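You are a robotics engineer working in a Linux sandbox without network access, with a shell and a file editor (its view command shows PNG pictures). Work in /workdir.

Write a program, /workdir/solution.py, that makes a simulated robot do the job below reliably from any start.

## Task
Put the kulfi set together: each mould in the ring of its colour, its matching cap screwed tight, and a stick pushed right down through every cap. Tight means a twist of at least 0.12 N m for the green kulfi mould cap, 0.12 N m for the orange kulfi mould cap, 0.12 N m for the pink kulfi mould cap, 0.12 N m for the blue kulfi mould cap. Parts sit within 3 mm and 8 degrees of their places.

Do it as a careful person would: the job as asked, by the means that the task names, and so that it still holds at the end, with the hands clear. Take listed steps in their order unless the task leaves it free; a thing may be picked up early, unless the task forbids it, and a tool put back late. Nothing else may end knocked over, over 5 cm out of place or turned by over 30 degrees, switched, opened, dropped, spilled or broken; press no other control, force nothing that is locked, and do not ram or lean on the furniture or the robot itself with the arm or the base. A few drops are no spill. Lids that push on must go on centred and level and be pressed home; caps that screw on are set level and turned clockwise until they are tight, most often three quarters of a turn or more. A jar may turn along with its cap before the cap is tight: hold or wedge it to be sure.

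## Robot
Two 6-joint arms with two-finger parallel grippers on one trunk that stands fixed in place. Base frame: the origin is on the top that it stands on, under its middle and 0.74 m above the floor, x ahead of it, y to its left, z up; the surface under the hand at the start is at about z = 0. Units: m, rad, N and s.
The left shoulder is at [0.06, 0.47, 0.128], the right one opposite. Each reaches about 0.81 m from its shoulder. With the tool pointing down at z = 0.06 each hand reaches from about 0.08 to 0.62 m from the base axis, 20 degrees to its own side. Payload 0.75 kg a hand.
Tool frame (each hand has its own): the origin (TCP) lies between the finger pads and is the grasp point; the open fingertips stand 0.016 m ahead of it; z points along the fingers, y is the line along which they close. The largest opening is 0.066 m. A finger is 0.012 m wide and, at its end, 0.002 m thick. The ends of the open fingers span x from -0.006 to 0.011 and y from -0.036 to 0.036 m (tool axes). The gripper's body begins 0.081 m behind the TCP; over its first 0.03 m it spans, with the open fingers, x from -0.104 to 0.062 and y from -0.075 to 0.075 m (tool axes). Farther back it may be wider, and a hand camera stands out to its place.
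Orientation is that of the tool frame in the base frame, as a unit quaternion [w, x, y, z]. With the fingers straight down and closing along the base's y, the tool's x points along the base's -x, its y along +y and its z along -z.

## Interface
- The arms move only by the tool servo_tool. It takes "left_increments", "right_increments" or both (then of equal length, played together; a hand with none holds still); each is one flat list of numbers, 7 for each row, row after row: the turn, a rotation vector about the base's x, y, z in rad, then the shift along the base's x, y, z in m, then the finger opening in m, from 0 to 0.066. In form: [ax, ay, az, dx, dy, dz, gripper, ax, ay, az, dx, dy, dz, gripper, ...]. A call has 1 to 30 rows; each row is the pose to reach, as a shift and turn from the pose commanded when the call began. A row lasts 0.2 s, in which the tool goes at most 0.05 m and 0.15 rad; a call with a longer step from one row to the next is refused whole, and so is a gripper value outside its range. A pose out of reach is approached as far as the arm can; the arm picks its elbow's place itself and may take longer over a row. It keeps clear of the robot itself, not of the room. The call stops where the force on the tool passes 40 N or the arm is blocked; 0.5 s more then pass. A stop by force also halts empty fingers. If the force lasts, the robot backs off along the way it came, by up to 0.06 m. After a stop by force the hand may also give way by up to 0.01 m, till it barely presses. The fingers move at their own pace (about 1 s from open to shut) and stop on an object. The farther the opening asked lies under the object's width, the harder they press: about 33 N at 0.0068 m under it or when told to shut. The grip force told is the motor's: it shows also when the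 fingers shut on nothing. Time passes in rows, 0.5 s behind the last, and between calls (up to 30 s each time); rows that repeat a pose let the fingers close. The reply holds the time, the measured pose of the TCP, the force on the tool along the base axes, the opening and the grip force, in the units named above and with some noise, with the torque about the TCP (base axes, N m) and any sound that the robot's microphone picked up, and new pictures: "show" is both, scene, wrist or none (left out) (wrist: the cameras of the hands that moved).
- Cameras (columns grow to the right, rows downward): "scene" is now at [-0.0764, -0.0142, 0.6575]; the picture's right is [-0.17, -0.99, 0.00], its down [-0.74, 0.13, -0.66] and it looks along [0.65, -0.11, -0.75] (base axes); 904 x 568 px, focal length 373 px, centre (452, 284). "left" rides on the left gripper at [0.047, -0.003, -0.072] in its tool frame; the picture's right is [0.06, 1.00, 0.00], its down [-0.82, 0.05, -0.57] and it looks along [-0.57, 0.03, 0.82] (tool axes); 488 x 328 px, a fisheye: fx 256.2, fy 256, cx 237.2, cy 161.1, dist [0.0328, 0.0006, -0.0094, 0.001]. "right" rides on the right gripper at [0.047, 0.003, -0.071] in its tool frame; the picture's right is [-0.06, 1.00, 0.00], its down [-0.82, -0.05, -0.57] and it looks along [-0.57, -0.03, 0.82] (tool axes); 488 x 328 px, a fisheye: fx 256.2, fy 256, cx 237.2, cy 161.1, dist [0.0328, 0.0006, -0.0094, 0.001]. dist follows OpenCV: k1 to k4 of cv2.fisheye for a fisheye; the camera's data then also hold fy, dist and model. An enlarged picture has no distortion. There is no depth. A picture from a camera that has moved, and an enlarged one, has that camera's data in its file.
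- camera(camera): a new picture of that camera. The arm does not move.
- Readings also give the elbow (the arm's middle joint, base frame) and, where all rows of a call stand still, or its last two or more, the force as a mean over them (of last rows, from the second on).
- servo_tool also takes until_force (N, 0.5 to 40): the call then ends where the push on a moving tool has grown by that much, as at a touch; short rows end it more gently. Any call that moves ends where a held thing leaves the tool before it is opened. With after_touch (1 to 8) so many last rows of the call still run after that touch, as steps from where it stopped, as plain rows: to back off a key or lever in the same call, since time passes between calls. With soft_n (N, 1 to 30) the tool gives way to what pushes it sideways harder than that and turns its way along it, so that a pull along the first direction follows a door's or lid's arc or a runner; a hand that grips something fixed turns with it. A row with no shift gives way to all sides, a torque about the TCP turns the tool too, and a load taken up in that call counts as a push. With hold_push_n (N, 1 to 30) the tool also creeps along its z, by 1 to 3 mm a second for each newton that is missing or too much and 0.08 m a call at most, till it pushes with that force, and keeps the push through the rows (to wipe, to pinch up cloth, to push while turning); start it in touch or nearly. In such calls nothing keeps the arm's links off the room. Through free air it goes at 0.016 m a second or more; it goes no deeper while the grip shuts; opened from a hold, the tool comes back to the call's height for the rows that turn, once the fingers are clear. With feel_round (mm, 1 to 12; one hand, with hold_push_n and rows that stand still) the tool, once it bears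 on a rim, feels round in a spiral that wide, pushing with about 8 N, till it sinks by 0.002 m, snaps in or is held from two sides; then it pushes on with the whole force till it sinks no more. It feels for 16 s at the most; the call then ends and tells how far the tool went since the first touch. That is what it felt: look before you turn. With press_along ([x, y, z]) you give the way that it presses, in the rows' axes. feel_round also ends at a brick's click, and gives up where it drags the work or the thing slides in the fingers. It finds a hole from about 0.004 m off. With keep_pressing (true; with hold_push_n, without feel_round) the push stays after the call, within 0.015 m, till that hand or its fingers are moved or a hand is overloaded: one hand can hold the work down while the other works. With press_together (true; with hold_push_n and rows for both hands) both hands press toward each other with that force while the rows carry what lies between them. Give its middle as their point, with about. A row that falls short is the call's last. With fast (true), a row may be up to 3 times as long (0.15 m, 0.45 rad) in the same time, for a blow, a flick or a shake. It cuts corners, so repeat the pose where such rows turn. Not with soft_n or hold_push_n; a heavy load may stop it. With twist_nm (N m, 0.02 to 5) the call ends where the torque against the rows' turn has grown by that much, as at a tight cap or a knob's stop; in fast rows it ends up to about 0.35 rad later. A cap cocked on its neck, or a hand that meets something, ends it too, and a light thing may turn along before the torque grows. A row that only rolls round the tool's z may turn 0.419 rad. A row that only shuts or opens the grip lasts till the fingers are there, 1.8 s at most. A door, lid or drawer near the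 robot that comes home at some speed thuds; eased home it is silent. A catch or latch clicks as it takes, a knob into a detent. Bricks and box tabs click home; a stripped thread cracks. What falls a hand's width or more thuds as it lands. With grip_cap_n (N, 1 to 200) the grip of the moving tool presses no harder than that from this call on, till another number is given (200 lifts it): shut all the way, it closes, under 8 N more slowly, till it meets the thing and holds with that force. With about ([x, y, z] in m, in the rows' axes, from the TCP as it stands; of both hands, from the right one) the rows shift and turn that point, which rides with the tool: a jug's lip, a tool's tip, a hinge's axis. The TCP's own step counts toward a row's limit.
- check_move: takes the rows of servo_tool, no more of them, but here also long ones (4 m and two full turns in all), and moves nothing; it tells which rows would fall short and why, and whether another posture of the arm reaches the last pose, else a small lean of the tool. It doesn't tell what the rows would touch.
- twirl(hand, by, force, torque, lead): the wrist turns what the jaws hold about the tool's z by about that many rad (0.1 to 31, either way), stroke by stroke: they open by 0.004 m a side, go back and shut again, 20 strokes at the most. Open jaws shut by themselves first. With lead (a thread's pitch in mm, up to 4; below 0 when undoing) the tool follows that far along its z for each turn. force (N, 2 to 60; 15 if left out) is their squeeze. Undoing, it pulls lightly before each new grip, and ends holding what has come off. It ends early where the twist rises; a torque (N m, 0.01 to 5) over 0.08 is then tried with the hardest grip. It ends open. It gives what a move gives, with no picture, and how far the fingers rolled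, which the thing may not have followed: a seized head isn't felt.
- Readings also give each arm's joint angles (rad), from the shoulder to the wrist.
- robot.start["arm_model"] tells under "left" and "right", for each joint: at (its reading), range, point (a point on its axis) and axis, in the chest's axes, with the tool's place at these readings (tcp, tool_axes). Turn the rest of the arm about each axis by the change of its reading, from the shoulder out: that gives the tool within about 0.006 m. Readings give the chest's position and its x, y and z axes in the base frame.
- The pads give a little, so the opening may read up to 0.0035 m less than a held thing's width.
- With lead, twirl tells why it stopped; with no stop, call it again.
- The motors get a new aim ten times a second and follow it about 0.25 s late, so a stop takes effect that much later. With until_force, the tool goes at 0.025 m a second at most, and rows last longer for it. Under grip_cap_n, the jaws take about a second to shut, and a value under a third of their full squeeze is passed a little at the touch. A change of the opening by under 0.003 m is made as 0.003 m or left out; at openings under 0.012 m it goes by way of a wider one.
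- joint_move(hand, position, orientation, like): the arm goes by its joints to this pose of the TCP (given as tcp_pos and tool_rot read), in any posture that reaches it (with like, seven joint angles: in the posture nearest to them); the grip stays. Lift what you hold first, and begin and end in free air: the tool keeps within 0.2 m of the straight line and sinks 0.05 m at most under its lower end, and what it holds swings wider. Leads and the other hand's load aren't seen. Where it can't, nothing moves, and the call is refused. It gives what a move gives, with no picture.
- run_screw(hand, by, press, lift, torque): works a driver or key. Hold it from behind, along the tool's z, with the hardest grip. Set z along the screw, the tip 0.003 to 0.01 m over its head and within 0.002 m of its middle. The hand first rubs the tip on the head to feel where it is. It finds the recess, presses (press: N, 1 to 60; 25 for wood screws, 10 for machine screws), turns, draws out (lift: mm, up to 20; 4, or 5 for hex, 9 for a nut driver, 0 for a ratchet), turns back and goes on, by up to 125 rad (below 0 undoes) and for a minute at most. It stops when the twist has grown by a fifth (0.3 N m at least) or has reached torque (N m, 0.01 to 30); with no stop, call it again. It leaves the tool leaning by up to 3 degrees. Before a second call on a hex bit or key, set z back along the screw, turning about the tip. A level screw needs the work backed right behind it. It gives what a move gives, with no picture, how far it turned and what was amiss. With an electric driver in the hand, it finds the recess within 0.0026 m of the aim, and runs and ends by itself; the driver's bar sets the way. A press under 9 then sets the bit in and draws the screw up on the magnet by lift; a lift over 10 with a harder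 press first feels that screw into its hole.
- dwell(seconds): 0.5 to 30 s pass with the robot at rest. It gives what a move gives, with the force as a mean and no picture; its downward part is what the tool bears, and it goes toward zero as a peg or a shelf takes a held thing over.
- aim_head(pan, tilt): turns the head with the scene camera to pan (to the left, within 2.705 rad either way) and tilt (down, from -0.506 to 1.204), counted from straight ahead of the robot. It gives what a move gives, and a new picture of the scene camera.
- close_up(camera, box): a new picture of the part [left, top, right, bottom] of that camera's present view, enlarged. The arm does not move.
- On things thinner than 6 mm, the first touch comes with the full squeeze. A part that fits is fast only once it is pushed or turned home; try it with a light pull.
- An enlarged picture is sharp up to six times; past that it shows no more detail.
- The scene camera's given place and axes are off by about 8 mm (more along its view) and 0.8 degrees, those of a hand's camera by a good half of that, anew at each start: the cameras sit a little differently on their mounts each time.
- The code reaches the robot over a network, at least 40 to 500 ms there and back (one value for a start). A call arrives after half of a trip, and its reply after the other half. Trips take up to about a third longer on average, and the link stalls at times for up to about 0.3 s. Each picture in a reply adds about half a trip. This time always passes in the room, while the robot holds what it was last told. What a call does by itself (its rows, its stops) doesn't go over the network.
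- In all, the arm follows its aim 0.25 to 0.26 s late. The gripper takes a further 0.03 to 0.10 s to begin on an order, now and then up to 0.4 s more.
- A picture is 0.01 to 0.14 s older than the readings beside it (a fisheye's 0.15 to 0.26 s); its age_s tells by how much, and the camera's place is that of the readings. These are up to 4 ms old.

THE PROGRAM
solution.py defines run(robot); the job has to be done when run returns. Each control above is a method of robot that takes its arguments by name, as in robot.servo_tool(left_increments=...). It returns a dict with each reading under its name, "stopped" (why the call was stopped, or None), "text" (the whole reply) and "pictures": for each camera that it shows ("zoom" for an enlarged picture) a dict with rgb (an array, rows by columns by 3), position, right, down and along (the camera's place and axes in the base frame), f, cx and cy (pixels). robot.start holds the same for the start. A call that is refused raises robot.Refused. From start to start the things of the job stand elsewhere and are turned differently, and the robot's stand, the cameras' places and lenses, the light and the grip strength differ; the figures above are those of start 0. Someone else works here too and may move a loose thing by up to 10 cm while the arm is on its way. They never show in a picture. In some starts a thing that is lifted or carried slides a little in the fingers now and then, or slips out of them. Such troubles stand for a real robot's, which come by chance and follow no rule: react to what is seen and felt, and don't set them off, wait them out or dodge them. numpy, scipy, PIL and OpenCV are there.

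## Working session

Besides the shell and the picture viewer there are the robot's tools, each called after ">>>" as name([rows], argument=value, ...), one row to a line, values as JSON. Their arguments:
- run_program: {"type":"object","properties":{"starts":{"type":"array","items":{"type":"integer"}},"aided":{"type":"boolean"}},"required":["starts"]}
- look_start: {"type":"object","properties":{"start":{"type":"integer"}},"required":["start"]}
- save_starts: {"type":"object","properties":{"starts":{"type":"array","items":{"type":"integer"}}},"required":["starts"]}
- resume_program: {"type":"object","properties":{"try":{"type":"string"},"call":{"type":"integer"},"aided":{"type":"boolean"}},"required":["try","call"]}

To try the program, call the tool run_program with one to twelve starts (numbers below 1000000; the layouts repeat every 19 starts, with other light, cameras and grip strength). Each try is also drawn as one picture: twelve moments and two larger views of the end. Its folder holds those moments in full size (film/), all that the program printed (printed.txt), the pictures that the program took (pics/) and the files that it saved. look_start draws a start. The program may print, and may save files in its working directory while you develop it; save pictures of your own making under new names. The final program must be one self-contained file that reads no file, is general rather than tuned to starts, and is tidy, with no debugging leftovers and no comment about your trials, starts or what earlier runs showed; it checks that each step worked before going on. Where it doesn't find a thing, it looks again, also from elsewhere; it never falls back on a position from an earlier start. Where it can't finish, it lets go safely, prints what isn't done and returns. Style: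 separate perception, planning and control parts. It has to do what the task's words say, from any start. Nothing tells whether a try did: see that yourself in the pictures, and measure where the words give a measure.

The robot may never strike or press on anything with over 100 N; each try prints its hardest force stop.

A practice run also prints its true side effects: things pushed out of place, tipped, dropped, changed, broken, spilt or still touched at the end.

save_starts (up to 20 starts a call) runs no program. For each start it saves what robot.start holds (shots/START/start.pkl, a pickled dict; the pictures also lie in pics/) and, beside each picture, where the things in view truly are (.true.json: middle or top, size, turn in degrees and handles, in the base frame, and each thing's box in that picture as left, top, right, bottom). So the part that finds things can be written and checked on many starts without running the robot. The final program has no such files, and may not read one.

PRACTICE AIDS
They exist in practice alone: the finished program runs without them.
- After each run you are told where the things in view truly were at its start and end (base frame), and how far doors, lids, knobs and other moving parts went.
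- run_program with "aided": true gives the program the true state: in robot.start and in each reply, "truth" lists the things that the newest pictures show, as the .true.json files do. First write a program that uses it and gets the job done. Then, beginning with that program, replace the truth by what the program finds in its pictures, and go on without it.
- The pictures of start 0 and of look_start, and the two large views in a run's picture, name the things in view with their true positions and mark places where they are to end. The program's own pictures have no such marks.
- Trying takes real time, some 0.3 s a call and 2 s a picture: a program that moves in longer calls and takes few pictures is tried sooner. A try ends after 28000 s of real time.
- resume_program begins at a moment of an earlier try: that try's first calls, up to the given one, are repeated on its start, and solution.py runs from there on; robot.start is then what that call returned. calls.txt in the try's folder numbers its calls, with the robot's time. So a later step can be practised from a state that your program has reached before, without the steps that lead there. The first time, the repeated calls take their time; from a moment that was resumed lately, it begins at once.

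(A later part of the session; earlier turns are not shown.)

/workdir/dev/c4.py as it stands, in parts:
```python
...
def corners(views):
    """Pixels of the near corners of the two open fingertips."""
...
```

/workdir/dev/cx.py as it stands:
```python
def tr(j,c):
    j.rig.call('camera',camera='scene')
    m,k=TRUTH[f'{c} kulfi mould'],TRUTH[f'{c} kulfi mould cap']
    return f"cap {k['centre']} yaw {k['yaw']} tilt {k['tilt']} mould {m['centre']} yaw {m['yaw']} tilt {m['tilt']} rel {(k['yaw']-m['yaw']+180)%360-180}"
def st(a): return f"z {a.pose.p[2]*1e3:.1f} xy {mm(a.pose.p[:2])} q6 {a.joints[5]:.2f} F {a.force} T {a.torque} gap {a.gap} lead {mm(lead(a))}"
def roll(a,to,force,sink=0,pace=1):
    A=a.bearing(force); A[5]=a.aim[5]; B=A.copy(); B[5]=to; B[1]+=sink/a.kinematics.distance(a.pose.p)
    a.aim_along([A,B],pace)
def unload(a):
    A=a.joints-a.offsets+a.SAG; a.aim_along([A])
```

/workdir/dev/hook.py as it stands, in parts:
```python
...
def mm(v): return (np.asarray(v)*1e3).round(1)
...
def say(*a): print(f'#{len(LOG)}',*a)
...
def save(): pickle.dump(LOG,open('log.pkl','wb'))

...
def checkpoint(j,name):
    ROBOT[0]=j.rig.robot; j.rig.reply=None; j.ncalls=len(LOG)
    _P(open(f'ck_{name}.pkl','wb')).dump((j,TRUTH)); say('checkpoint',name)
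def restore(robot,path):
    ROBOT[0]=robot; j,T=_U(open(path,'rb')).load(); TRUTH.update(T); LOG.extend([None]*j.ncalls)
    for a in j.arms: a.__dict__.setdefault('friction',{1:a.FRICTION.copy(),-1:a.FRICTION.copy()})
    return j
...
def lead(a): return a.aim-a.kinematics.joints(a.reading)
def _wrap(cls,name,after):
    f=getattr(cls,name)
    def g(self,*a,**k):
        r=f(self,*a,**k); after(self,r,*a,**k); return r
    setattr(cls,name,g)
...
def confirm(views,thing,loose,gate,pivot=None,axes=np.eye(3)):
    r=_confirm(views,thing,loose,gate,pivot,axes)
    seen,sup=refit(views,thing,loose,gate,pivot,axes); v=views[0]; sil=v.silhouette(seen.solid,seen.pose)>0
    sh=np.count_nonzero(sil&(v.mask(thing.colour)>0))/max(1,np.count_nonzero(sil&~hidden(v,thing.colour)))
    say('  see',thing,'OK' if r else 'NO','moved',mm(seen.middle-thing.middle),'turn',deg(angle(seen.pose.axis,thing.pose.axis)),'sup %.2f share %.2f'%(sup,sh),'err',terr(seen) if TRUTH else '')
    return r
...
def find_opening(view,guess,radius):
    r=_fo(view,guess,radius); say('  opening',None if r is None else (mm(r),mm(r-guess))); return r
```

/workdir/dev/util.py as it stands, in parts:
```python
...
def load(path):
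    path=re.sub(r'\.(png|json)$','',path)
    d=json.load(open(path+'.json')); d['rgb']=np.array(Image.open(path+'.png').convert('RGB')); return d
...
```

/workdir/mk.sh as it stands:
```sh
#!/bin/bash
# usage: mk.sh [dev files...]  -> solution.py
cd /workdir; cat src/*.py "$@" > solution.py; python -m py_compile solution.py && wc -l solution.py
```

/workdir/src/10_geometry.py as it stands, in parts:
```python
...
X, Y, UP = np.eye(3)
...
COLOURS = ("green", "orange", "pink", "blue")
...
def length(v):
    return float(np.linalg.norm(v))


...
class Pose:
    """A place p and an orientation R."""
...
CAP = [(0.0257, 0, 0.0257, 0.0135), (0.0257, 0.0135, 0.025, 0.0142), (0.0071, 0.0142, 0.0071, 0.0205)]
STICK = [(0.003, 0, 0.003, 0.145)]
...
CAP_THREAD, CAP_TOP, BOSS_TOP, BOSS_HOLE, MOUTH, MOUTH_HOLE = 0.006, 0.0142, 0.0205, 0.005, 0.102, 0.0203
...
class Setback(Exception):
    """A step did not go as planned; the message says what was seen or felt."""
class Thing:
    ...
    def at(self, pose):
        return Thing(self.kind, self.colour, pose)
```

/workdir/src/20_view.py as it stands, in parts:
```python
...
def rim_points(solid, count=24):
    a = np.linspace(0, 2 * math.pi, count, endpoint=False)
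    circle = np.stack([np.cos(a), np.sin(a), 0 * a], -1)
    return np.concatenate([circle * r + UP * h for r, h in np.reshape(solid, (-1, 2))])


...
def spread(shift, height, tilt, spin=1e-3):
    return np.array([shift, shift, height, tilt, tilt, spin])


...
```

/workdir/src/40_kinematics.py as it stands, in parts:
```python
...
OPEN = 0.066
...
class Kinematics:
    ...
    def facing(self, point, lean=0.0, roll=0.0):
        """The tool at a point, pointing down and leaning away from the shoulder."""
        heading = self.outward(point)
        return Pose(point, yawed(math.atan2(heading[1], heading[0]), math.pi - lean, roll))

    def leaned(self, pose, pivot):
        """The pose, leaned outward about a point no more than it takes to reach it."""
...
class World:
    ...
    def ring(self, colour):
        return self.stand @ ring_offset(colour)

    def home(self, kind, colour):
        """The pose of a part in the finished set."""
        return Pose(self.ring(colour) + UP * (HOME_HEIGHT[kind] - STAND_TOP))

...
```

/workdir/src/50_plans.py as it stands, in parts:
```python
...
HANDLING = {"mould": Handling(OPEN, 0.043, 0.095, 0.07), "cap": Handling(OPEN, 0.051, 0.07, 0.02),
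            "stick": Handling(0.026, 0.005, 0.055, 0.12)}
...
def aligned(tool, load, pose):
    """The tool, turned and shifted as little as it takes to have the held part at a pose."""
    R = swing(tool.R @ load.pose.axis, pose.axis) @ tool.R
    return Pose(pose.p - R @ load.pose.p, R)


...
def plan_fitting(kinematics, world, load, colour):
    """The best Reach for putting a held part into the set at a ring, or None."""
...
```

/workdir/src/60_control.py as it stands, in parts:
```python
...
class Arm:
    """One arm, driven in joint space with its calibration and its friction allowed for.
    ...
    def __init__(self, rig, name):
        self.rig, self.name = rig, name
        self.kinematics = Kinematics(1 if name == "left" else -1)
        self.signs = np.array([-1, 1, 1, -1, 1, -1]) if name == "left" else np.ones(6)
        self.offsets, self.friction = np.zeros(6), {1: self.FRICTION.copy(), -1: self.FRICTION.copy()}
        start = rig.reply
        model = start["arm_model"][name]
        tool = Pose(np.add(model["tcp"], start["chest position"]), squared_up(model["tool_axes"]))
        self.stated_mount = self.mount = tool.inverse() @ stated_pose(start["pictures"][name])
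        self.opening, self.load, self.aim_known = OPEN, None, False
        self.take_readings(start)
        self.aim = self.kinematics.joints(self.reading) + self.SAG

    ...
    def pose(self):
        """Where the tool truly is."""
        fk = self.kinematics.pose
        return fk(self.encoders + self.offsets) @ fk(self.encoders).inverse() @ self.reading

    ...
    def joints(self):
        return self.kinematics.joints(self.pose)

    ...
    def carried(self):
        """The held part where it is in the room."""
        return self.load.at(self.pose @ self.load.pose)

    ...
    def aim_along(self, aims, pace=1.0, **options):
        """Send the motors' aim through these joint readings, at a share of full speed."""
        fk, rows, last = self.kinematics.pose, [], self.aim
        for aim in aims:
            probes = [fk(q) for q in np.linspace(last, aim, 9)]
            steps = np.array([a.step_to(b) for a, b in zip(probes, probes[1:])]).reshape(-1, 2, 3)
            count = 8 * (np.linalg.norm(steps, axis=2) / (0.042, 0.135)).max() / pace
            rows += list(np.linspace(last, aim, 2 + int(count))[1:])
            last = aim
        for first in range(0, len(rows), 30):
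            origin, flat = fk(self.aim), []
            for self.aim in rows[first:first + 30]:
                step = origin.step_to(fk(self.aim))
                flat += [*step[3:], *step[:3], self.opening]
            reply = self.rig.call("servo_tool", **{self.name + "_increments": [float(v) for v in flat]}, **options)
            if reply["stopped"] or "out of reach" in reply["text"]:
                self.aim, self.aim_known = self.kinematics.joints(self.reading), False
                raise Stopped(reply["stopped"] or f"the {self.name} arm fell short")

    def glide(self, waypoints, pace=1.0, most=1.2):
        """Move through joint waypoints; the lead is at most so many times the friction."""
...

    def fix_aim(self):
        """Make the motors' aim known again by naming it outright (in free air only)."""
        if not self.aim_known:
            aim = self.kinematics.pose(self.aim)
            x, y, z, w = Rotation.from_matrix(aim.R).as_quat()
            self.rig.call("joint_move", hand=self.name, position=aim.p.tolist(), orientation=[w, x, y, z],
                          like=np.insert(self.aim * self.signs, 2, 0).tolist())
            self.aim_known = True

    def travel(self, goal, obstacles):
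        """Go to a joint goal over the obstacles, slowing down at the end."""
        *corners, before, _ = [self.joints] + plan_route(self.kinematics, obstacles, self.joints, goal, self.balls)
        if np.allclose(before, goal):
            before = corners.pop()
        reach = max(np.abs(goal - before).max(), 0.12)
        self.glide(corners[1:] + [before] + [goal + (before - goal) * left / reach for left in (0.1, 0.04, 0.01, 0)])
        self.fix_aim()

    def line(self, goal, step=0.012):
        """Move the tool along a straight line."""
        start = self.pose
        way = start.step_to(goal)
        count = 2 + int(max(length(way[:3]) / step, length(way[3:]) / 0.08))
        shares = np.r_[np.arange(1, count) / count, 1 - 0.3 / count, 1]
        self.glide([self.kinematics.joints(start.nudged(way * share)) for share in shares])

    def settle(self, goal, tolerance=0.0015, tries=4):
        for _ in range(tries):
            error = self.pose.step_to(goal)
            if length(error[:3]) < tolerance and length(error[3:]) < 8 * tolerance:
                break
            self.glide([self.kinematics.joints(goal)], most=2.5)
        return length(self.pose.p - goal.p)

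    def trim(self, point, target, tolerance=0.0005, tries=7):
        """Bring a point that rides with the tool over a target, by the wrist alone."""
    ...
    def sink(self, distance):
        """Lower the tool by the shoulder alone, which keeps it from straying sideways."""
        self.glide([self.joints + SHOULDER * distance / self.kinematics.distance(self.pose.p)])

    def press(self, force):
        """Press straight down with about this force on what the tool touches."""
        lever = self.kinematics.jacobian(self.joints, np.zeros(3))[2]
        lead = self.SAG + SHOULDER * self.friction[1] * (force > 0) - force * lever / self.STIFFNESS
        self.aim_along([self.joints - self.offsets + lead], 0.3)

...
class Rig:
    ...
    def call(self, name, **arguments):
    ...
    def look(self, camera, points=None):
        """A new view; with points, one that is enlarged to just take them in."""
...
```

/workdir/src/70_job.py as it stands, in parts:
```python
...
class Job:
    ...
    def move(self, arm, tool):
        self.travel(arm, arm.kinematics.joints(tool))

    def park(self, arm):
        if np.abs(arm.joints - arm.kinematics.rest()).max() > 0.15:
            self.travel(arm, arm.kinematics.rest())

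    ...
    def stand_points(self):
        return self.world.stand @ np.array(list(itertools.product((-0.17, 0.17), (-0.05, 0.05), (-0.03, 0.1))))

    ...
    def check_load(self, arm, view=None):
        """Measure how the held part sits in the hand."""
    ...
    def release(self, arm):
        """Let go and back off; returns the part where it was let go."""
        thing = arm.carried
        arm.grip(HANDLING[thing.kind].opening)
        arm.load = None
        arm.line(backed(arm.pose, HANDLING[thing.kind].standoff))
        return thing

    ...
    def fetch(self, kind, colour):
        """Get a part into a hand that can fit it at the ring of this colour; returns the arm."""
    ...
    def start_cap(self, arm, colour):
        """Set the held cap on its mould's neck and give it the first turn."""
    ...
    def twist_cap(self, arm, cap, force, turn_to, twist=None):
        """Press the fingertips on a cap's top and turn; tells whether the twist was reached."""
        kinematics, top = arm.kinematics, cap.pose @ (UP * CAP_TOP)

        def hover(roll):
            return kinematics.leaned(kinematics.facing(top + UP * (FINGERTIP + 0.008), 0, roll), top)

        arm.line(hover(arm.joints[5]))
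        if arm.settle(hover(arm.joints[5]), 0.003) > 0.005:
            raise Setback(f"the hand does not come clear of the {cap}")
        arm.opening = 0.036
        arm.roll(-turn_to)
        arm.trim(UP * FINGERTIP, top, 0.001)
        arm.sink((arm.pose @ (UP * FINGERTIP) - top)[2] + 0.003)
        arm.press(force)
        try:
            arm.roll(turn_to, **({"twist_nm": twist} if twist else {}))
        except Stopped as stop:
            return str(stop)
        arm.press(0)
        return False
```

```bash
cd /workdir; cut -c1-190 runs/020_start7/printed.txt | sed -n '6,72p'
```

```text
#237   see green cap OK moved [-0.2  0.   0.1] turn 1.4 sup 0.13 share 0.99 err ([4.3, 5.1, -2.3], 'tilt', 1.5, 0)
#237   in hand left green cap pad [1.3 1.2 9.1] lean (-1.5, 0.6) gap 0.0508
#237   ring green shift [-0.1 -0.8  0.7]
#237   opening (array([353.9,  71.6, 112.5]), array([-2.2,  1.6,  0. ]))
#244     trim 0.3
#245     sink (np.float64(0.008326774218105813),) z 123.3 xy [355.7  71.4] q6 -2.80 F [-2.   4.1  1.8] T [-0.1  -0.02 -0.07] gap 0.0508 lead [ -3.   -3.  -14.2   0.7   5.   -5.5]
#247     roll (2.8,) z 122.7 xy [356.3  70.1] q6 2.79 F [ 0.6 -1.6  2.1] T [-0.12 -0.03  0.07] gap 0.0508 lead [ -0.7 -10.2  -4.2  -3.2   0.2   7.5]
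#248     press (0,) z 122.7 xy [356.7  69.7] q6 2.79 F [-1.2 -0.6  0.9] T [-0.08  0.01  0.04] gap 0.0508 lead [ -0.2 -10.1 -12.5  -0.    2.6  -1.2]
#250 started [357.   68.4 105.1] cap [0.351, 0.066, 0.116] yaw -169.0 tilt 0 mould [0.351, 0.066, 0.061] yaw 121.0 tilt 0 rel 70.0
#253     roll (-2.8,) z 142.1 xy [356.8  66.6] q6 -2.79 F [ 0.1  1.2 -1.2] T [-0.05 -0.03 -0.09] gap 0.0356 lead [  1.5 -22.2 -19.1  -1.1   6.4  -8.7]
#254     trim 1.0
#255     sink (np.float64(0.010996546058064157),) z 136.0 xy [357.5  68. ] q6 -2.80 F [-3.3  5.2  4.2] T [-0.09 -0.06 -0.06] gap 0.0356 lead [ 0.6  1.  -8.4  2.2 -4.9 -4.7]
#256     press (8,) z 136.0 xy [357.6  67.7] q6 -2.80 F [-1.4  0.4 16.4] T [-0.01 -0.05 -0.02] gap 0.0356 lead [ 0.2 16.8  4.  -0.6 -2.1  0.2]
#258     roll (2.8,) z 133.3 xy [359.   67.2] q6 2.79 F [-2.3  3.2 10.4] T [-0.27 -0.06  0.07] gap 0.0356 lead [-2.6 10.6  5.4  2.4  2.6  5.7]
#259     press (0,) z 133.4 xy [359.1  67.2] q6 2.80 F [-1.5  1.7  2.2] T [0.01 0.08 0.  ] gap 0.0356 lead [ -0.2 -12.1  -8.9  -0.   -4.   -2.2]
#260 False cap [0.352, 0.064, 0.114] yaw -129.0 tilt 0 mould [0.352, 0.065, 0.061] yaw 120.0 tilt 0 rel 111.0
#264     roll (-2.0,) z 141.2 xy [353.9  70. ] q6 -1.99 F [ 0.1  1.6 -1.9] T [-0.04 -0.08 -0.09] gap 0.0356 lead [ -1.9 -24.5 -13.   -0.1  -1.7 -13.5]
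#265     trim 0.5
#266     sink (np.float64(0.012603767308866237),) z 133.0 xy [357.8  67.5] q6 -2.00 F [-2.8  5.2  4.9] T [-0.08 -0.05 -0.02] gap 0.0356 lead [-2.1  4.2 -9.3  0.8 -1.3 -2.7]
#267     press (20,) z 132.8 xy [357.8  67.4] q6 -2.00 F [ 2.3 -2.9 31.9] T [-0.05  0.1  -0.04] gap 0.0356 lead [ 0.1 48.4 22.5 -2.4  1.2  0.1]
#268     roll (2.0,) z 131.2 xy [358.3  68.6] q6 1.99 F [-1.2  3.5 26.7] T [-0.4  -0.24  0.08] gap 0.0352 lead [-0.5 44.9 22.9 -6.4 -2.7  9.8]
#269     press (0,) z 131.4 xy [358.5  68.7] q6 1.99 F [-1.8  0.5  2.1] T [ 0.    0.04 -0.06] gap 0.0354 lead [ -0.4 -12.7  -7.4   0.   -5.8  -1.4]
#269 False z 131.4 xy [358.5  68.7] q6 1.99 F [-1.8  0.5  2.1] T [ 0.    0.04 -0.06] gap 0.0354 lead [ -0.4 -12.7  -7.4   0.   -5.8  -1.4]
#270 cap [0.352, 0.064, 0.112] yaw 3.0 tilt 0 mould [0.352, 0.064, 0.061] yaw 120.0 tilt 0 rel -117.0
#273     roll (-2.0,) z 144.8 xy [356.9  66.1] q6 -1.99 F [-0.1 -0.7 -0.9] T [ 0.03 -0.11 -0.07] gap 0.0356 lead [  2.9 -24.2 -14.5   2.    2.  -12.1]
#276     trim 0.4
#277     sink (np.float64(0.016497689381489804),) z 131.4 xy [357.8  67.4] q6 -2.00 F [-3.   4.7  7.3] T [ 0.01 -0.01  0.05] gap 0.0354 lead [  2.7   5.7 -13.4  -2.8   2.8  -2.3]
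#278     press (20,) z 131.2 xy [357.9  67.3] q6 -2.00 F [-1.2  1.6 30.5] T [-0.16 -0.28 -0.01] gap 0.0352 lead [-0.  47.7 26.7  0.4 -4.7 -0. ]
   # 279 servo_tool ['stopped in row 14 (left hand): the torque grew by the amount asked; the commanded pose is now the measured one']
#279 stopped in row 14 (left hand): the torque grew by the amount asked; the commanded pose is now the measured one z 130.7 xy [365.9  69.8] q6 -0.43 F [-1.   1.7  0.3] T [-0.03  0.01 -0.06]
#280 cap [0.349, 0.067, 0.111] yaw -51.0 tilt 0 mould [0.349, 0.067, 0.061] yaw 103.0 tilt 0 rel -154.0
#283     roll (-2.0,) z 139.3 xy [354.1  70.9] q6 -2.00 F [-3.7  6.1 -1.9] T [-0.06 -0.07 -0.08] gap 0.0356 lead [  4.4 -12.2  26.7 -25.5 -37.4   4.7]
#290     trim 5.7
#291     sink (np.float64(0.010113169233111601),) z 132.0 xy [355.2  71.7] q6 -2.01 F [-3.3  5.5 10.3] T [-0.24 -0.12 -0.01] gap 0.0354 lead [  8.1   3.9  47.8 -29.3 -43.7  12.4]
#292     press (20,) z 132.2 xy [355.8  70.6] q6 -2.02 F [-2.2  5.2 18.9] T [-0.37 -0.23 -0.08] gap 0.0352 lead [  6.3  27.3  59.7 -30.1 -42.6   4.3]
   # 293 servo_tool ['stopped in row 9 (left hand): the torque grew by the amount asked; the commanded pose is now the measured one']
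#293 stopped in row 9 (left hand): the torque grew by the amount asked; the commanded pose is now the measured one z 132.0 xy [367.8  72.7] q6 -0.99 F [-2.1  2.7 -0.1] T [-0.1  -0.04 -0.07] 
#294 cap [0.349, 0.066, 0.111] yaw -69.0 tilt 0 mould [0.349, 0.066, 0.061] yaw 85.0 tilt 0 rel -154.0
#296 END cap [0.349, 0.066, 0.111] yaw -69.0 tilt 0 mould [0.349, 0.066, 0.061] yaw 85.0 tilt 0 rel -154.0
#301   see orange cap OK moved [ 1.4 -0.1 -0.9] turn 0.0 sup 0.14 share 1.00 err ([8.7, 4.3, -2.0], 'tilt', 0.1, 0)
#304   see orange cap OK moved [-0.6 -0.1  1.3] turn 0.1 sup 0.14 share 1.00 err ([8.0, 4.2, -0.7], 'tilt', 0.2, 0)
#306 grasped right orange cap pad [ 1.6 -0.  12.6] lean (0.1, -0.1) gap 0.0493 q [ 0.28 -0.03  2.38  0.01  0.79  0.01] lead [ -4.4  -6.1   2.7  -1.8 -10.8   5.5] est [-4.3 -4.6 -6.2 -2.  -7.
#309   see orange cap OK moved [1.2 0.  2.7] turn 2.0 sup 0.13 share 1.00 err ([6.9, 4.2, -0.2], 'tilt', 2.1, 1)
#309   in hand right orange cap pad [ 0.4 -0.3 10. ] lean (-1.8, 0.4) gap 0.0493
#313   see orange cap OK moved [-0.1 -0.1 -0.2] turn 0.5 sup 0.09 share 1.00 err ([6.0, 5.6, -2.0], 'tilt', 1.0, 1)
#313   in hand right orange cap pad [ 0.3 -0.3 10.2] lean (-2.3, 0.4) gap 0.0493
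#313   ring orange shift [ 1.8  0.9 -0.1]
#313   opening (array([356. , -10.1, 112. ]), array([-1.4, -1.8,  0. ]))
#315     trim 0.1
#316     sink (np.float64(0.01232158453681672),) z 124.3 xy [357.  -10.5] q6 -2.81 F [-5.5 -6.8  2.3] T [ 0.18 -0.05  0.09] gap 0.0493 lead [-4.3 -6.6  3.8 -2.5 -5.4  2.8]
#318     roll (2.8,) z 122.1 xy [356.8  -8.8] q6 2.79 F [2.6 5.6 8.4] T [0.07 0.03 0.09] gap 0.0493 lead [ -5.4 -15.1  12.8  -4.5  -6.7   9.4]
#319     press (0,) z 122.3 xy [357.3  -8. ] q6 2.79 F [-2.3 -3.7  1.5] T [-0.02 -0.03 -0.04] gap 0.0493 lead [ -0.  -17.5   1.7   0.1  -8.   -2. ]
#321 started [356.8  -8.5 103.6] cap [0.348, -0.014, 0.115] yaw 39.0 tilt 0 mould [0.348, -0.014, 0.061] yaw -59.0 tilt 0 rel 98.0
#327     roll (-2.8,) z 139.5 xy [359.7  -8.1] q6 -2.79 F [-1.7 -3.  -2. ] T [-0.01 -0.02 -0.05] gap 0.035 lead [ -1.4 -25.    8.9   1.2  -8.9  -6.3]
#330     trim 0.5
#331     sink (np.float64(0.009362797460691265),) z 135.2 xy [357.8  -9.8] q6 -2.80 F [-6.  -8.6  8.7] T [ 0.15 -0.01 -0.04] gap 0.035 lead [ -0.9  -2.5  24.2  -0.  -17.8   2.1]
#332     press (8,) z 135.3 xy [358.2  -9.3] q6 -2.80 F [-5.8 -9.8 12. ] T [ 0.15 -0.06 -0.03] gap 0.035 lead [  0.8   6.4  22.4  -2.7 -15.5   1.9]
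#334     roll (2.8,) z 132.8 xy [359.2  -7. ] q6 2.79 F [-0.7 -0.1 10.6] T [ 0.2  -0.22  0.12] gap 0.035 lead [-1.3 -2.6 30.7  1.2 -9.8 12.8]
#335     press (0,) z 133.0 xy [359.9  -5.2] q6 2.79 F [-6.1 -9.7 -2.6] T [ 0.05 -0.06 -0.07] gap 0.035 lead [  0.  -27.3  20.3  -2.  -17.1   2.2]
#336 False cap [0.349, -0.014, 0.112] yaw 82.0 tilt 0 mould [0.349, -0.014, 0.061] yaw -59.0 tilt 0 rel 141.0
#340     roll (-2.0,) z 140.7 xy [355.2  -9.9] q6 -2.00 F [3.1 4.  0.2] T [-0.02  0.04 -0.07] gap 0.035 lead [  2.7 -38.1   8.    2.3  -7.7  -4.7]
#342     trim 0.7
#343     sink (np.float64(0.013268459697501938),) z 132.4 xy [357.6  -7.7] q6 -2.00 F [-4.  -8.7  7.5] T [ 0.12  0.02 -0.04] gap 0.035 lead [  3.2   1.   14.4   3.  -13.2   0.6]
#344     press (20,) z 132.7 xy [358.   -7.5] q6 -2.00 F [ -6.2 -10.3  24. ] T [ 0.49 -0.14  0.03] gap 0.035 lead [  0.5  36.   49.8   3.7 -21.3   0.6]
   # 345 servo_tool ['stopped in row 14 (right hand): the torque grew by the amount asked; the commanded pose is now the measured one']
#345 stopped in row 14 (right hand): the torque grew by the amount asked; the commanded pose is now the measured one z 131.2 xy [356.9  -7.1] q6 -0.22 F [-0.6 -0.3  1. ] T [ 0.05 -0.04 -0.07
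#346 cap [0.35, -0.014, 0.111] yaw -17.0 tilt 0 mould [0.35, -0.014, 0.061] yaw -59.0 tilt 0 rel 42.0
```

```bash
cd /workdir; python - <<'E'
p='src/60_control.py'; s=open(p).read()
a=s.index('    def fix_aim'); b=s.index('    def travel')
s=s[:a]+'''    def fix_aim(self):
        """Name the motors' aim outright, since shifts and stops let it drift (in free air only)."""
        aim = self.kinematics.pose(self.aim)
        x, y, z, w = Rotation.from_matrix(aim.R).as_quat()
        self.rig.call("joint_move", hand=self.name, position=aim.p.tolist(), orientation=[w, x, y, z],
                      like=np.insert(self.aim * self.signs, 2, 0).tolist())

'''+s[b:]
s=s.replace("self.opening, self.load, self.aim_known = OPEN, None, False","self.opening, self.load = OPEN, None")
s=s.replace("self.aim, self.aim_known = self.kinematics.joints(self.reading), False","self.aim = self.kinematics.joints(self.reading)")
s=s.replace('''        self.glide(corners[1:] + [before] + [goal + (before - goal) * left / reach for left in (0.1, 0.04, 0.01, 0)])
        self.fix_aim()
''','''        self.glide(corners[1:] + [before] + [goal + (before - goal) * left / reach for left in (0.1, 0.04, 0.01, 0)])
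        self.fix_aim()
''')
open(p,'w').write(s)
p='src/70_job.py'; s=open(p).read()
s=s.replace('''        arm.line(hover(arm.joints[5]))
        if arm.settle''','''        arm.line(hover(arm.joints[5]))
        arm.fix_aim()
        if arm.settle''')
open(p,'w').write(s)
E
cat > dev/e12.py <<'E'
for n in ('sink','press','roll'): _wrap(Arm,n,lambda a,r,*x,n=n,**k:say('   ',n,np.round(x,3),st(a)))
_wrap(Arm,'trim',lambda a,r,*x,**k:say('    trim',mm(r)))
_fa=Arm.fix_aim
def _fa2(a):
    p=a.pose.p; l=lead(a); _fa(a); say('    fix moved',mm(a.pose.p-p),'lead',mm(l),mm(lead(a)))
Arm.fix_aim=_fa2
def run(robot):
    j=restore(robot,'/workdir/runs/016_start7/ck_moulds.pkl')
    try:
        for c,f in zip(COLOURS,(20,20,18,16)):
            a=j.fetch('cap',c)
            cap=j.start_cap(a,c); say('started',mm(cap.pose.p),tr(j,c)); cap.pose=Pose([*cap.pose.p[:2],0.104])
            say(j.twist_cap(a,cap,8,2.8),tr(j,c)); cap.pose.p[2]=0.1015
            for k in range(4):
                r=j.twist_cap(a,cap,f,2.0,0.17); say('TW',bool(r),tr(j,c))
                if r: break
            if c=='green':
                for ff,tw in ((5,0.07),(5,0.11),(5,0.15),(10,0.11),(10,0.15),(10,0.19),(20,0.22),(20,0.27)): say('TEST',ff,tw,bool(j.twist_cap(a,cap,ff,0.5,tw)),tr(j,c))
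            a.line(a.kinematics.leaned(a.pose+UP*0.04,a.pose.p)); say('END',tr(j,c)); j.world.fitted['cap',c]=cap.at(j.world.home('cap',c))
        for a in j.arms: j.park(a)
        checkpoint(j,'caps')
    except Setback as e: say('SETBACK',e)
    save()
E
./mk.sh dev/hook.py dev/cx.py dev/e12.py
```

```text
1602 solution.py
```

>>> resume_program(try="016_start7", call=223, aided=true)

```text
start 7: the program ran to its end; ended at 1024 s after 316 calls; force stops 0; side effects: none; picture: runs/021_start7/film.png
truly, at the start (base frame, m): kulfi stand middle [0.349, -0.055, 0.034], turned -91.0 degrees; green kulfi mould middle [0.428, -0.276, 0.051], turned -106.0 degrees; kulfi stick middle [0.216, -0.045, 0.079], turned -84.0 degrees; orange kulfi mould middle [0.461, 0.208, 0.051], turned -76.0 degrees; kulfi stick middle [0.22, -0.081, 0.079], turned -84.0 degrees; pink kulfi mould middle [0.428, 0.334, 0.051], turned -90.0 degrees; kulfi stick middle [0.223, -0.117, 0.079], turned -84.0 degrees; blue kulfi mould middle [0.543, -0.329, 0.051], turned -52.0 degrees; kulfi stick middle [0.227, -0.152, 0.079], turned -84.0 degrees; green kulfi mould cap middle [0.373, 0.206, 0.01], turned 4.0 degrees; orange kulfi mould cap middle [0.305, -0.401, 0.01], turned 157.0 degrees; pink kulfi mould cap middle [0.2, -0.266, 0.01], turned 55.0 degrees; blue kulfi mould cap middle [0.251, 0.343, 0.01], turned 7.0 degrees; stick block middle [0.219, -0.097, 0.018], turned -84.0 degrees; leaflet middle [0.599, -0.051, 0.133], turned -88.0 degrees
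truly, at the end (base frame, m): kulfi stand middle [0.348, -0.056, 0.034], turned -91.0 degrees; green kulfi mould middle [0.351, 0.063, 0.061], turned 175.0 degrees; kulfi stick middle [0.216, -0.045, 0.079], turned -84.0 degrees; orange kulfi mould middle [0.348, -0.015, 0.061], turned -118.0 degrees; kulfi stick middle [0.22, -0.081, 0.079], turned -84.0 degrees; pink kulfi mould middle [0.346, -0.096, 0.061], turned -162.0 degrees; kulfi stick middle [0.223, -0.117, 0.079], turned -84.0 degrees; blue kulfi mould middle [0.345, -0.175, 0.061], turned 21.0 degrees; kulfi stick middle [0.227, -0.152, 0.079], turned -84.0 degrees; green kulfi mould cap middle [0.351, 0.063, 0.111], turned 21.0 degrees; orange kulfi mould cap middle [0.348, -0.015, 0.111], turned -77.0 degrees; pink kulfi mould cap middle [0.346, -0.096, 0.111], turned 26.0 degrees; blue kulfi mould cap middle [0.345, -0.175, 0.111], turned 10.0 degrees; stick block middle [0.219, -0.097, 0.018], turned -84.0 degrees
-0.07] gap 0.0515 lead [-6.  -1.8 -1.8  1.8  0.1 -2.3]
#512     roll [2.8] z 122.5 xy [ 353.  -172.1] q6 2.79 F [2.9 2.8 3.8] T [-0.01 -0.06  0.1 ] gap 0.0515 lead [-0.6 -7.6  0.3 -2.2  1.8 13.5]
#513     press [0] z 122.5 xy [ 352.5 -172.3] q6 2.79 F [-2.5 -3.2 -1.6] T [ 0.03 -0.1  -0.06] gap 0.0515 lead [ -0.6 -10.2 -12.3  -0.1  -2.5  -4.4]
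#515 started [ 352.3 -171.2  104.3] cap [0.345, -0.177, 0.115] yaw 122.0 tilt 0 mould [0.345, -0.177, 0.061] yaw 48.0 tilt 0 rel 74.0
#517     fix moved [0.1 0.1 0.5] lead [  3.6 -24.7 -19.   -0.1  -0.1  -2.5] [  3.6 -24.8 -17.1  -0.1  -1.9  -2.3]
#519     roll [-2.8] z 145.0 xy [ 353.5 -170.7] q6 -2.79 F [1.2 1.8 0. ] T [-0.04 -0.01 -0.02] gap 0.035 lead [  2.5 -20.1 -11.6   1.9   0.9  -6.3]
#521     trim 0.8
#522     sink [0.014] z 135.6 xy [ 352.1 -170.9] q6 -2.80 F [-4.3 -4.7  7.5] T [ 0.06  0.03 -0.09] gap 0.035 lead [ 2.6  3.4 -8.8  1.9  1.1 -2. ]
#523     press [8] z 135.7 xy [ 352.3 -170.8] q6 -2.80 F [-2.4 -2.3 13.9] T [ 0.17  0.05 -0.07] gap 0.035 lead [ 0.1 13.8  5.1 -0.2 -4.9  3.3]
#525     roll [2.8] z 133.3 xy [ 352.7 -169.6] q6 2.79 F [-0.5  0.3 10.4] T [ 0.07 -0.15  0.08] gap 0.035 lead [-1.   8.5  4.6 -0.1  1.   9.9]
#526     press [0] z 133.1 xy [ 353.  -168.9] q6 2.79 F [1.8 1.9 4.2] T [-0.02  0.08 -0.06] gap 0.035 lead [ -0.9 -10.2 -12.6  -0.    3.7  -4. ]
#527 False cap [0.346, -0.174, 0.113] yaw 163.0 tilt 1 mould [0.345, -0.175, 0.062] yaw 44.0 tilt 1 rel 119.0
#529     fix moved [0.1 0.1 0.1] lead [ -4.4 -24.3  -1.   -0.8  -3.6  -1.4] [ -4.2 -23.1  -2.3  -0.8  -1.4  -1.4]
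#531     roll [-2.] z 139.1 xy [ 352.  -172.1] q6 -1.99 F [3.6 3.  0.1] T [-0.04  0.04 -0.02] gap 0.035 lead [ -1.5 -20.9  -6.3   0.2  -2.6  -6.6]
#531     trim 0.9
#532     sink [0.01] z 133.1 xy [ 353.1 -171.3] q6 -2.00 F [-0.7 -0.7  8.8] T [ 0.02  0.   -0.01] gap 0.035 lead [-1.   8.  -5.9  0.2  2.7 -4.1]
#533     press [16] z 133.1 xy [ 353.3 -171.4] q6 -2.00 F [-1.5 -1.4 27. ] T [ 0.26 -0.04 -0.02] gap 0.035 lead [ 0.4 34.3 17.7  0.1 -3.2  0.5]
   # 534 servo_tool ['stopped in row 21 (right hand): the torque grew by the amount asked; the commanded pose is now the measured one']
#535 TW True cap [0.345, -0.175, 0.111] yaw 10.0 tilt 0 mould [0.345, -0.175, 0.061] yaw 21.0 tilt 0 rel -11.0
#537 END cap [0.345, -0.175, 0.111] yaw 10.0 tilt 0 mould [0.345, -0.175, 0.061] yaw 21.0 tilt 0 rel -11.0
#539     fix moved [-2.5 -2.3 -7.8] lead [  6.4 -13.   25.6 -16.2  -7.3   8.4] [ 6.2 -9.3 -1.1 -7.  -3.4  5.3]
#539 checkpoint caps
```

```bash
cd /workdir; grep -E "TW|TEST|END|started|SETB|trim|press \[(20|18|16|10|5)\]" runs/021_start7/printed.txt | cut -c1-150; grep fix runs/021_start7/printed.txt | cut -c1-130 | head -30
```

```text
#241     trim 0.2
#247 started [352.7  70.3 103.6] cap [0.348, 0.067, 0.115] yaw -174.0 tilt 0 mould [0.348, 0.067, 0.061] yaw -166.0 tilt 0 rel -8.0
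#252     trim 0.7
#264     trim 0.4
#266     press [20] z 132.0 xy [353.1  68.4] q6 -2.00 F [-1.3  2.1 32.2] T [-0.07 -0.21  0.02] gap 0.0363 lead [ 0.1 46.6 25.9  2.4 -1.1  2.1]
#268 TW True cap [0.348, 0.067, 0.111] yaw 12.0 tilt 0 mould [0.348, 0.067, 0.061] yaw 166.0 tilt 0 rel -154.0
#273     trim 0.9
#275     press [5] z 131.0 xy [353.4  69.6] q6 -0.50 F [ 1.6 -0.2 13.7] T [-0.03  0.18 -0.04] gap 0.0363 lead [-0.2 10.1 -2.2  1.   0.  -2.2]
#278 TEST 5 0.07 False cap [0.349, 0.064, 0.111] yaw -43.0 tilt 0 mould [0.349, 0.064, 0.061] yaw 111.0 tilt 0 rel -154.0
#286     trim 1.0
#288     press [5] z 130.7 xy [353.   69.5] q6 -0.49 F [-1.7  2.7 10.3] T [ 0.16  0.06 -0.01] gap 0.0363 lead [ 0.1  8.9 -1.7  0.6 -2.   2.1]
#291 TEST 5 0.11 False cap [0.35, 0.065, 0.111] yaw -99.0 tilt 0 mould [0.349, 0.065, 0.061] yaw 55.0 tilt 0 rel -154.0
#294     trim 0.3
#296     press [5] z 131.0 xy [353.5  69.1] q6 -0.49 F [-1.8  3.6 11.1] T [-0.01  0.11 -0.04] gap 0.0363 lead [-0.1  9.5 -1.3  0.2 -2.4 -0.1]
#299 TEST 5 0.15 False cap [0.351, 0.065, 0.111] yaw -154.0 tilt 0 mould [0.351, 0.065, 0.061] yaw 0.0 tilt 0 rel -154.0
#302     trim 0.5
#304     press [10] z 130.9 xy [352.2  69.3] q6 -0.49 F [-1.1  3.8 17.4] T [-0.15  0.07  0.  ] gap 0.0363 lead [ 0.2 20.7 10.3  0.8 -6.   0.3]
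#306 TEST 10 0.11 True cap [0.351, 0.064, 0.111] yaw -161.0 tilt 0 mould [0.351, 0.064, 0.061] yaw -7.0 tilt 0 rel -154.0
#310     trim 1.0
#312     press [10] z 130.8 xy [353.   69.5] q6 -0.50 F [-0.1  1.  18.5] T [-0.09  0.12 -0.03] gap 0.0363 lead [ 0.2 22.6  8.8 -0.2 -3.9  0.2]
#315 TEST 10 0.15 False cap [0.351, 0.064, 0.111] yaw 146.0 tilt 0 mould [0.351, 0.065, 0.061] yaw -60.0 tilt 0 rel -154.0
#319     trim 0.8
#321     press [10] z 130.8 xy [353.2  69.7] q6 -0.49 F [-0.3  0.4 19.4] T [-0.05  0.13 -0.04] gap 0.0363 lead [ 0.2 24.6  7.5 -0.6 -2.7  0.2]
#324 TEST 10 0.19 False cap [0.351, 0.065, 0.111] yaw 97.0 tilt 0 mould [0.351, 0.065, 0.061] yaw -109.0 tilt 0 rel -154.0
#327     trim 0.8
#329     press [20] z 130.7 xy [352.5  69.4] q6 -0.50 F [-2.   3.9 30.4] T [-0.31  0.27 -0.08] gap 0.0363 lead [  0.5  40.7  37.1   1.6 -16.4   0.5]
#332 TEST 20 0.22 False cap [0.352, 0.065, 0.111] yaw 45.0 tilt 0 mould [0.352, 0.065, 0.061] yaw -161.0 tilt 0 rel -154.0
#336     trim 0.4
#338     press [20] z 130.6 xy [352.8  69.6] q6 -0.49 F [-2.   3.9 27.4] T [-0.22  0.14  0.02] gap 0.0363 lead [-0.6 45.2 26.6  4.4 -6.3 -0.6]
#340 TEST 20 0.27 True cap [0.351, 0.064, 0.111] yaw 21.0 tilt 0 mould [0.351, 0.064, 0.061] yaw 175.0 tilt 0 rel -154.0
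#342 END cap [0.351, 0.064, 0.111] yaw 21.0 tilt 0 mould [0.351, 0.064, 0.061] yaw 175.0 tilt 0 rel -154.0
#369     trim 0.5
#375 started [355.3  -8.1 104.3] cap [0.348, -0.016, 0.115] yaw 42.0 tilt 0 mould [0.348, -0.016, 0.061] yaw -84.0 tilt 0 rel 126.0
#382     trim 0.9
#395     trim 1.0
#397     press [20] z 132.8 xy [356.4  -8.6] q6 -2.00 F [ 1.6  4.1 34.3] T [0.35 0.   0.06] gap 0.0348 lead [ 0.6 54.1 23.2 -1.9 -3.8 -1.1]
#399 TW True cap [0.348, -0.014, 0.111] yaw -77.0 tilt 0 mould [0.348, -0.014, 0.061] yaw -118.0 tilt 0 rel 41.0
#401 END cap [0.348, -0.014, 0.111] yaw -77.0 tilt 0 mould [0.348, -0.014, 0.061] yaw -118.0 tilt 0 rel 41.0
#426     trim 0.2
#432 started [354.4 -88.7 105. ] cap [0.348, -0.096, 0.115] yaw -95.0 tilt 0 mould [0.348, -0.096, 0.061] yaw -40.0 tilt 0 rel -55.0
#438     trim 0.6
#448     trim 0.6
#450     press [18] z 133.3 xy [355.1 -89.7] q6 -2.00 F [ 0.2  0.8 30.1] T [ 0.32 -0.02  0.02] gap 0.0348 lead [ 0.6 40.2 19.3  0.8 -1.7  0.7]
#453 TW False cap [0.347, -0.095, 0.111] yaw 122.0 tilt 0 mould [0.347, -0.095, 0.061] yaw -66.0 tilt 0 rel -172.0
#457     trim 0.2
#459     press [18] z 132.1 xy [355.3 -88.5] q6 -2.00 F [-2.8 -2.7 27.4] T [ 0.43 -0.1   0.04] gap 0.035 lead [ 0.6 41.4 21.4 -0.3 -4.   0.7]
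#461 TW True cap [0.347, -0.096, 0.111] yaw 26.0 tilt 0 mould [0.347, -0.096, 0.061] yaw -162.0 tilt 0 rel -172.0
#463 END cap [0.347, -0.096, 0.111] yaw 26.0 tilt 0 mould [0.347, -0.096, 0.061] yaw -162.0 tilt 0 rel -172.0
#509     trim 0.2
#515 started [ 352.3 -171.2  104.3] cap [0.345, -0.177, 0.115] yaw 122.0 tilt 0 mould [0.345, -0.177, 0.061] yaw 48.0 tilt 0 rel 74.0
#521     trim 0.8
#531     trim 0.9
#533     press [16] z 133.1 xy [ 353.3 -171.4] q6 -2.00 F [-1.5 -1.4 27. ] T [ 0.26 -0.04 -0.02] gap 0.035 lead [ 0.4 34.3 17.7  0.1 -3.2  0.5]
#535 TW True cap [0.345, -0.175, 0.111] yaw 10.0 tilt 0 mould [0.345, -0.175, 0.061] yaw 21.0 tilt 0 rel -11.0
#537 END cap [0.345, -0.175, 0.111] yaw 10.0 tilt 0 mould [0.345, -0.175, 0.061] yaw 21.0 tilt 0 rel -11.0
#225     fix moved [ 0.3 -0.3  0. ] lead [ -3.8  -7.  -17.7  -1.3  -1.7   4.6] [ -2.8  -7.6 -16.7  -3.3  -1.1   5.6]
#238     fix moved [-0.  -0.   1.1] lead [ -7.2  -6.7 -23.2   0.8   8.3 -13.9] [ -7.2  -9.6 -14.8   0.8   0.8 -13.9]
#249     fix moved [-0.  -0.2  0.4] lead [ -2.5 -33.2 -14.7  -1.2  -1.3  -2.7] [ -2.2 -33.7 -12.5  -1.2  -3.   -2.5]
#260     fix moved [-1.1 -0.3  0.1] lead [  0.6 -35.6  -0.4  -4.2  -1.   -2.5] [  1.5 -34.   -2.7  -1.2  -0.3  -1.6]
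#270     fix moved [-0.8 -1.2  0.2] lead [ -8.6 -18.4  -5.7   3.1  -1.1   1.9] [ -5.1 -17.2  -7.1   1.1   3.    2.4]
#280     fix moved [0.1 0.  0.4] lead [  3.8 -39.1  -8.2  -2.2  -7.1  -3.7] [  3.6 -39.2  -6.7  -2.2  -8.5  -3.9]
#293     fix moved [-0.1  0.   0.5] lead [ -6.3 -29.9 -16.8   1.    6.   -2. ] [ -6.1 -29.5 -15.8   1.    4.6  -1.8]
#301     fix moved [-0.1  0.1  0. ] lead [ -1.6 -34.8  -0.7  -6.   -2.9  -0.3] [ -1.5 -32.7  -4.3  -6.    0.5  -0.2]
#308     fix moved [-0.1  0.7 -1.9] lead [  0.7 -22.5   3.3   1.   -3.6   5.5] [  0.  -22.9  -2.4   1.   -0.5   3.8]
#317     fix moved [ 0.  -0.   0.3] lead [ -2.8 -34.9 -10.4  -2.   -0.3  -2.4] [ -2.9 -33.2 -12.3  -2.    1.8  -2.4]
#326     fix moved [-0.4  0.1  0.3] lead [ -3.6 -37.4   4.9  -4.   -6.4  -4.7] [ -3.  -35.2   2.3  -4.   -5.   -3.1]
#334     fix moved [-0.1  0.   0.1] lead [ -4.4 -38.    5.7  -4.   -9.1  -4. ] [ -4.2 -37.7   5.6  -4.   -9.2  -3.8]
#344     fix moved [-1.9  2.8 -9.3] lead [ 13.  -10.2  32.4  -0.4  -9.8  12.3] [ 1.9 -8.3  2.3  0.4 -3.5  3.2]
#346     fix moved [ 0.2 -0.1 -1. ] lead [-1.9  0.1  1.3 -1.  -6.  -6.1] [-1.2 -1.6 -0.8 -0.9 -1.2 -5.4]
#359     fix moved [-0.1 -0.  -0.1] lead [  3.9  -4.  -27.1   0.3   8.6  -2.4] [  3.7 -10.1 -16.5   0.5  -0.   -2. ]
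#377     fix moved [0.1 0.2 0.4] lead [  2.1 -39.1  -0.4  -2.7 -12.2   0.2] [  2.1 -37.6  -1.9  -2.7 -10.3   0.1]
#390     fix moved [ 0.  -0.1  0.1] lead [ -2.5 -32.7 -10.1   2.3   4.8  -0.4] [ -2.4 -32.1 -10.8   2.3   5.   -0.3]
#404     fix moved [ -0.9  -1.  -13. ] lead [ 16.6  34.8  13.5 -20.9 -24.2  37.1] [ 1.8 -1.7  0.2  0.1 -2.5  0.2]
#417     fix moved [0.1 0.1 0.1] lead [ -3.3  -8.6 -12.4   3.4  -3.4  -2.9] [ -3.3  -8.5 -12.3   3.3  -2.7  -0.9]
#434     fix moved [0.1 0.1 1.2] lead [ -2.7 -32.8 -19.5   2.5   3.   -0.8] [ -2.6 -31.2 -17.9   2.5   1.9  -0.9]
#446     fix moved [-0.2 -0.1  0.2] lead [ -4.5 -32.9   1.    0.3  -4.2  -1.4] [ -4.7 -31.3  -0.9   0.3  -2.9  -1.5]
#455     fix moved [ 0.1 -0.   0.2] lead [ -5.2 -31.2  -8.6  -2.9   2.2  -1.4] [ -5.  -31.3  -7.7  -2.9   1.4  -1.1]
#465     fix moved [ -2.8  -2.1 -11. ] lead [  0.1 -10.7  33.8  -8.   -8.4  16.2] [-1.3 -7.4 -2.8  1.6 -1.3  1.9]
#468     fix moved [ 0.1 -0.2 -0.7] lead [-3.3  2.3 -1.2 -2.8 -3.6  6.6] [-2.8 -1.8 -0.3 -2.8 -3.5  5.1]
#480     fix moved [ 0.1 -0.1 -0.7] lead [  0.7  -5.4 -12.5  -0.3  -1.1   2.9] [ 0.5 -9.1 -9.3 -0.3 -4.5  2.7]
#487     fix moved [ 0.   0.1 -0.1] lead [  8.3 -10.8  -5.3  -4.1  -0.1  -2.1] [  7.8 -10.7  -5.7  -4.    0.1  -2.6]
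#490     fix moved [ 0.   0.4 -1.7] lead [-2.8 -7.2 -7.2  2.8 -0.5 -2.6] [-2.8 -8.9 -9.7  2.8  4.7 -2.7]
#505     fix moved [ 0.   0.  -0.1] lead [-4.5 -6.7 -3.1  1.9 -0.2 -2.6] [-3.5 -6.7 -3.3 -0.1  0.1 -1.6]
#517     fix moved [0.1 0.1 0.5] lead [  3.6 -24.7 -19.   -0.1  -0.1  -2.5] [  3.6 -24.8 -17.1  -0.1  -1.9  -2.3]
#529     fix moved [0.1 0.1 0.1] lead [ -4.4 -24.3  -1.   -0.8  -3.6  -1.4] [ -4.2 -23.1  -2.3  -0.8  -1.4  -1.4]
```

```bash
cd /workdir; cat >> src/70_job.py <<'E'

    def start_stick(self, arm, colour):
        """Thread the held stick into the hole of a cap."""
        cap = self.world.fitted["cap", colour]
        reach = plan_fitting(arm.kinematics, self.world, arm.load, colour)
        if not reach:
            raise Setback(f"no way to bring the stick to the {cap}")
        self.move(arm, reach.tool + UP * HANDLING["stick"].entry + reach.tool.R[:, 1] * 0.012)
        view = self.rig.look(arm.name, np.r_[cap.pose @ rim_points(CAP), arm.carried.pose @ rim_points(STICK)])
        self.check_load(arm, view)
        seen = confirm([view], cap, spread(0.005, 0.001, 0.002), 0.006)
        hole = seen and find_opening(view, seen @ (UP * BOSS_TOP), BOSS_HOLE)
        if hole is None:
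            raise Setback(f"the {cap} is not where it was")
        tool = aligned(reach.tool, arm.load, Pose(hole))
        arm.line(tool + UP * 0.007)
        arm.settle(tool + UP * 0.005)
        arm.trim(arm.load.pose.p, hole)
        arm.sink(arm.carried.pose.p[2] - hole[2] + 0.012)
        return hole
E
cat > dev/e13.py <<'E'
for n in ('sink','press','roll'): _wrap(Arm,n,lambda a,r,*x,n=n,**k:say('   ',n,np.round(x,3),st(a)))
_wrap(Arm,'trim',lambda a,r,*x,**k:say('    trim',mm(r)))
def ts(j,c):
    j.rig.call('camera',camera='scene'); t=min(TRUTH['sticks'],key=lambda s:length(s['centre'][:2]-j.world.ring(c)[:2])); return t['centre'],t['tilt'],TRUTH[f'{c} kulfi mould cap']['centre']
def run(robot):
    j=restore(robot,'/workdir/runs/021_start7/ck_caps.pkl')
    try:
        a=j.arms[1]; cap=j.world.fitted['cap','blue']; top=cap.pose@(UP*CAP_TOP); K=a.kinematics
        j.move(a,K.facing(top+UP*0.05,0,0)); 
        for tw in (0.10,0.13,0.16):
            say('UNDO',tw,bool(j.twist_cap(a,cap,20,-0.2,tw)),tr(j,'blue'))
        say('REDO',bool(j.twist_cap(a,cap,21,2.0,0.17)),tr(j,'blue')); a.line(a.pose+UP*0.04)
        for c in COLOURS:
            a=j.fetch('stick',c); hole=j.start_stick(a,c); say('started',mm(a.carried.pose.p-hole),st(a),ts(j,c))
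            for d in (0.04,0.07,0.1,0.112,0.12):
                a.line(aligned(a.pose,a.load,Pose(hole-UP*d))); say(' down',d,mm(a.carried.pose.p-hole),st(a),ts(j,c))
            a.press(0); j.check_load(a); t=j.release(a); say('END',ts(j,c)); j.world.fitted['stick',c]=t
        for a in j.arms: j.park(a)
        j.rig.look('scene',j.stand_points())
    except Setback as e: say('SETBACK',e)
    save()
E
./mk.sh dev/hook.py dev/cx.py dev/e13.py
```

```text
1620 solution.py
```

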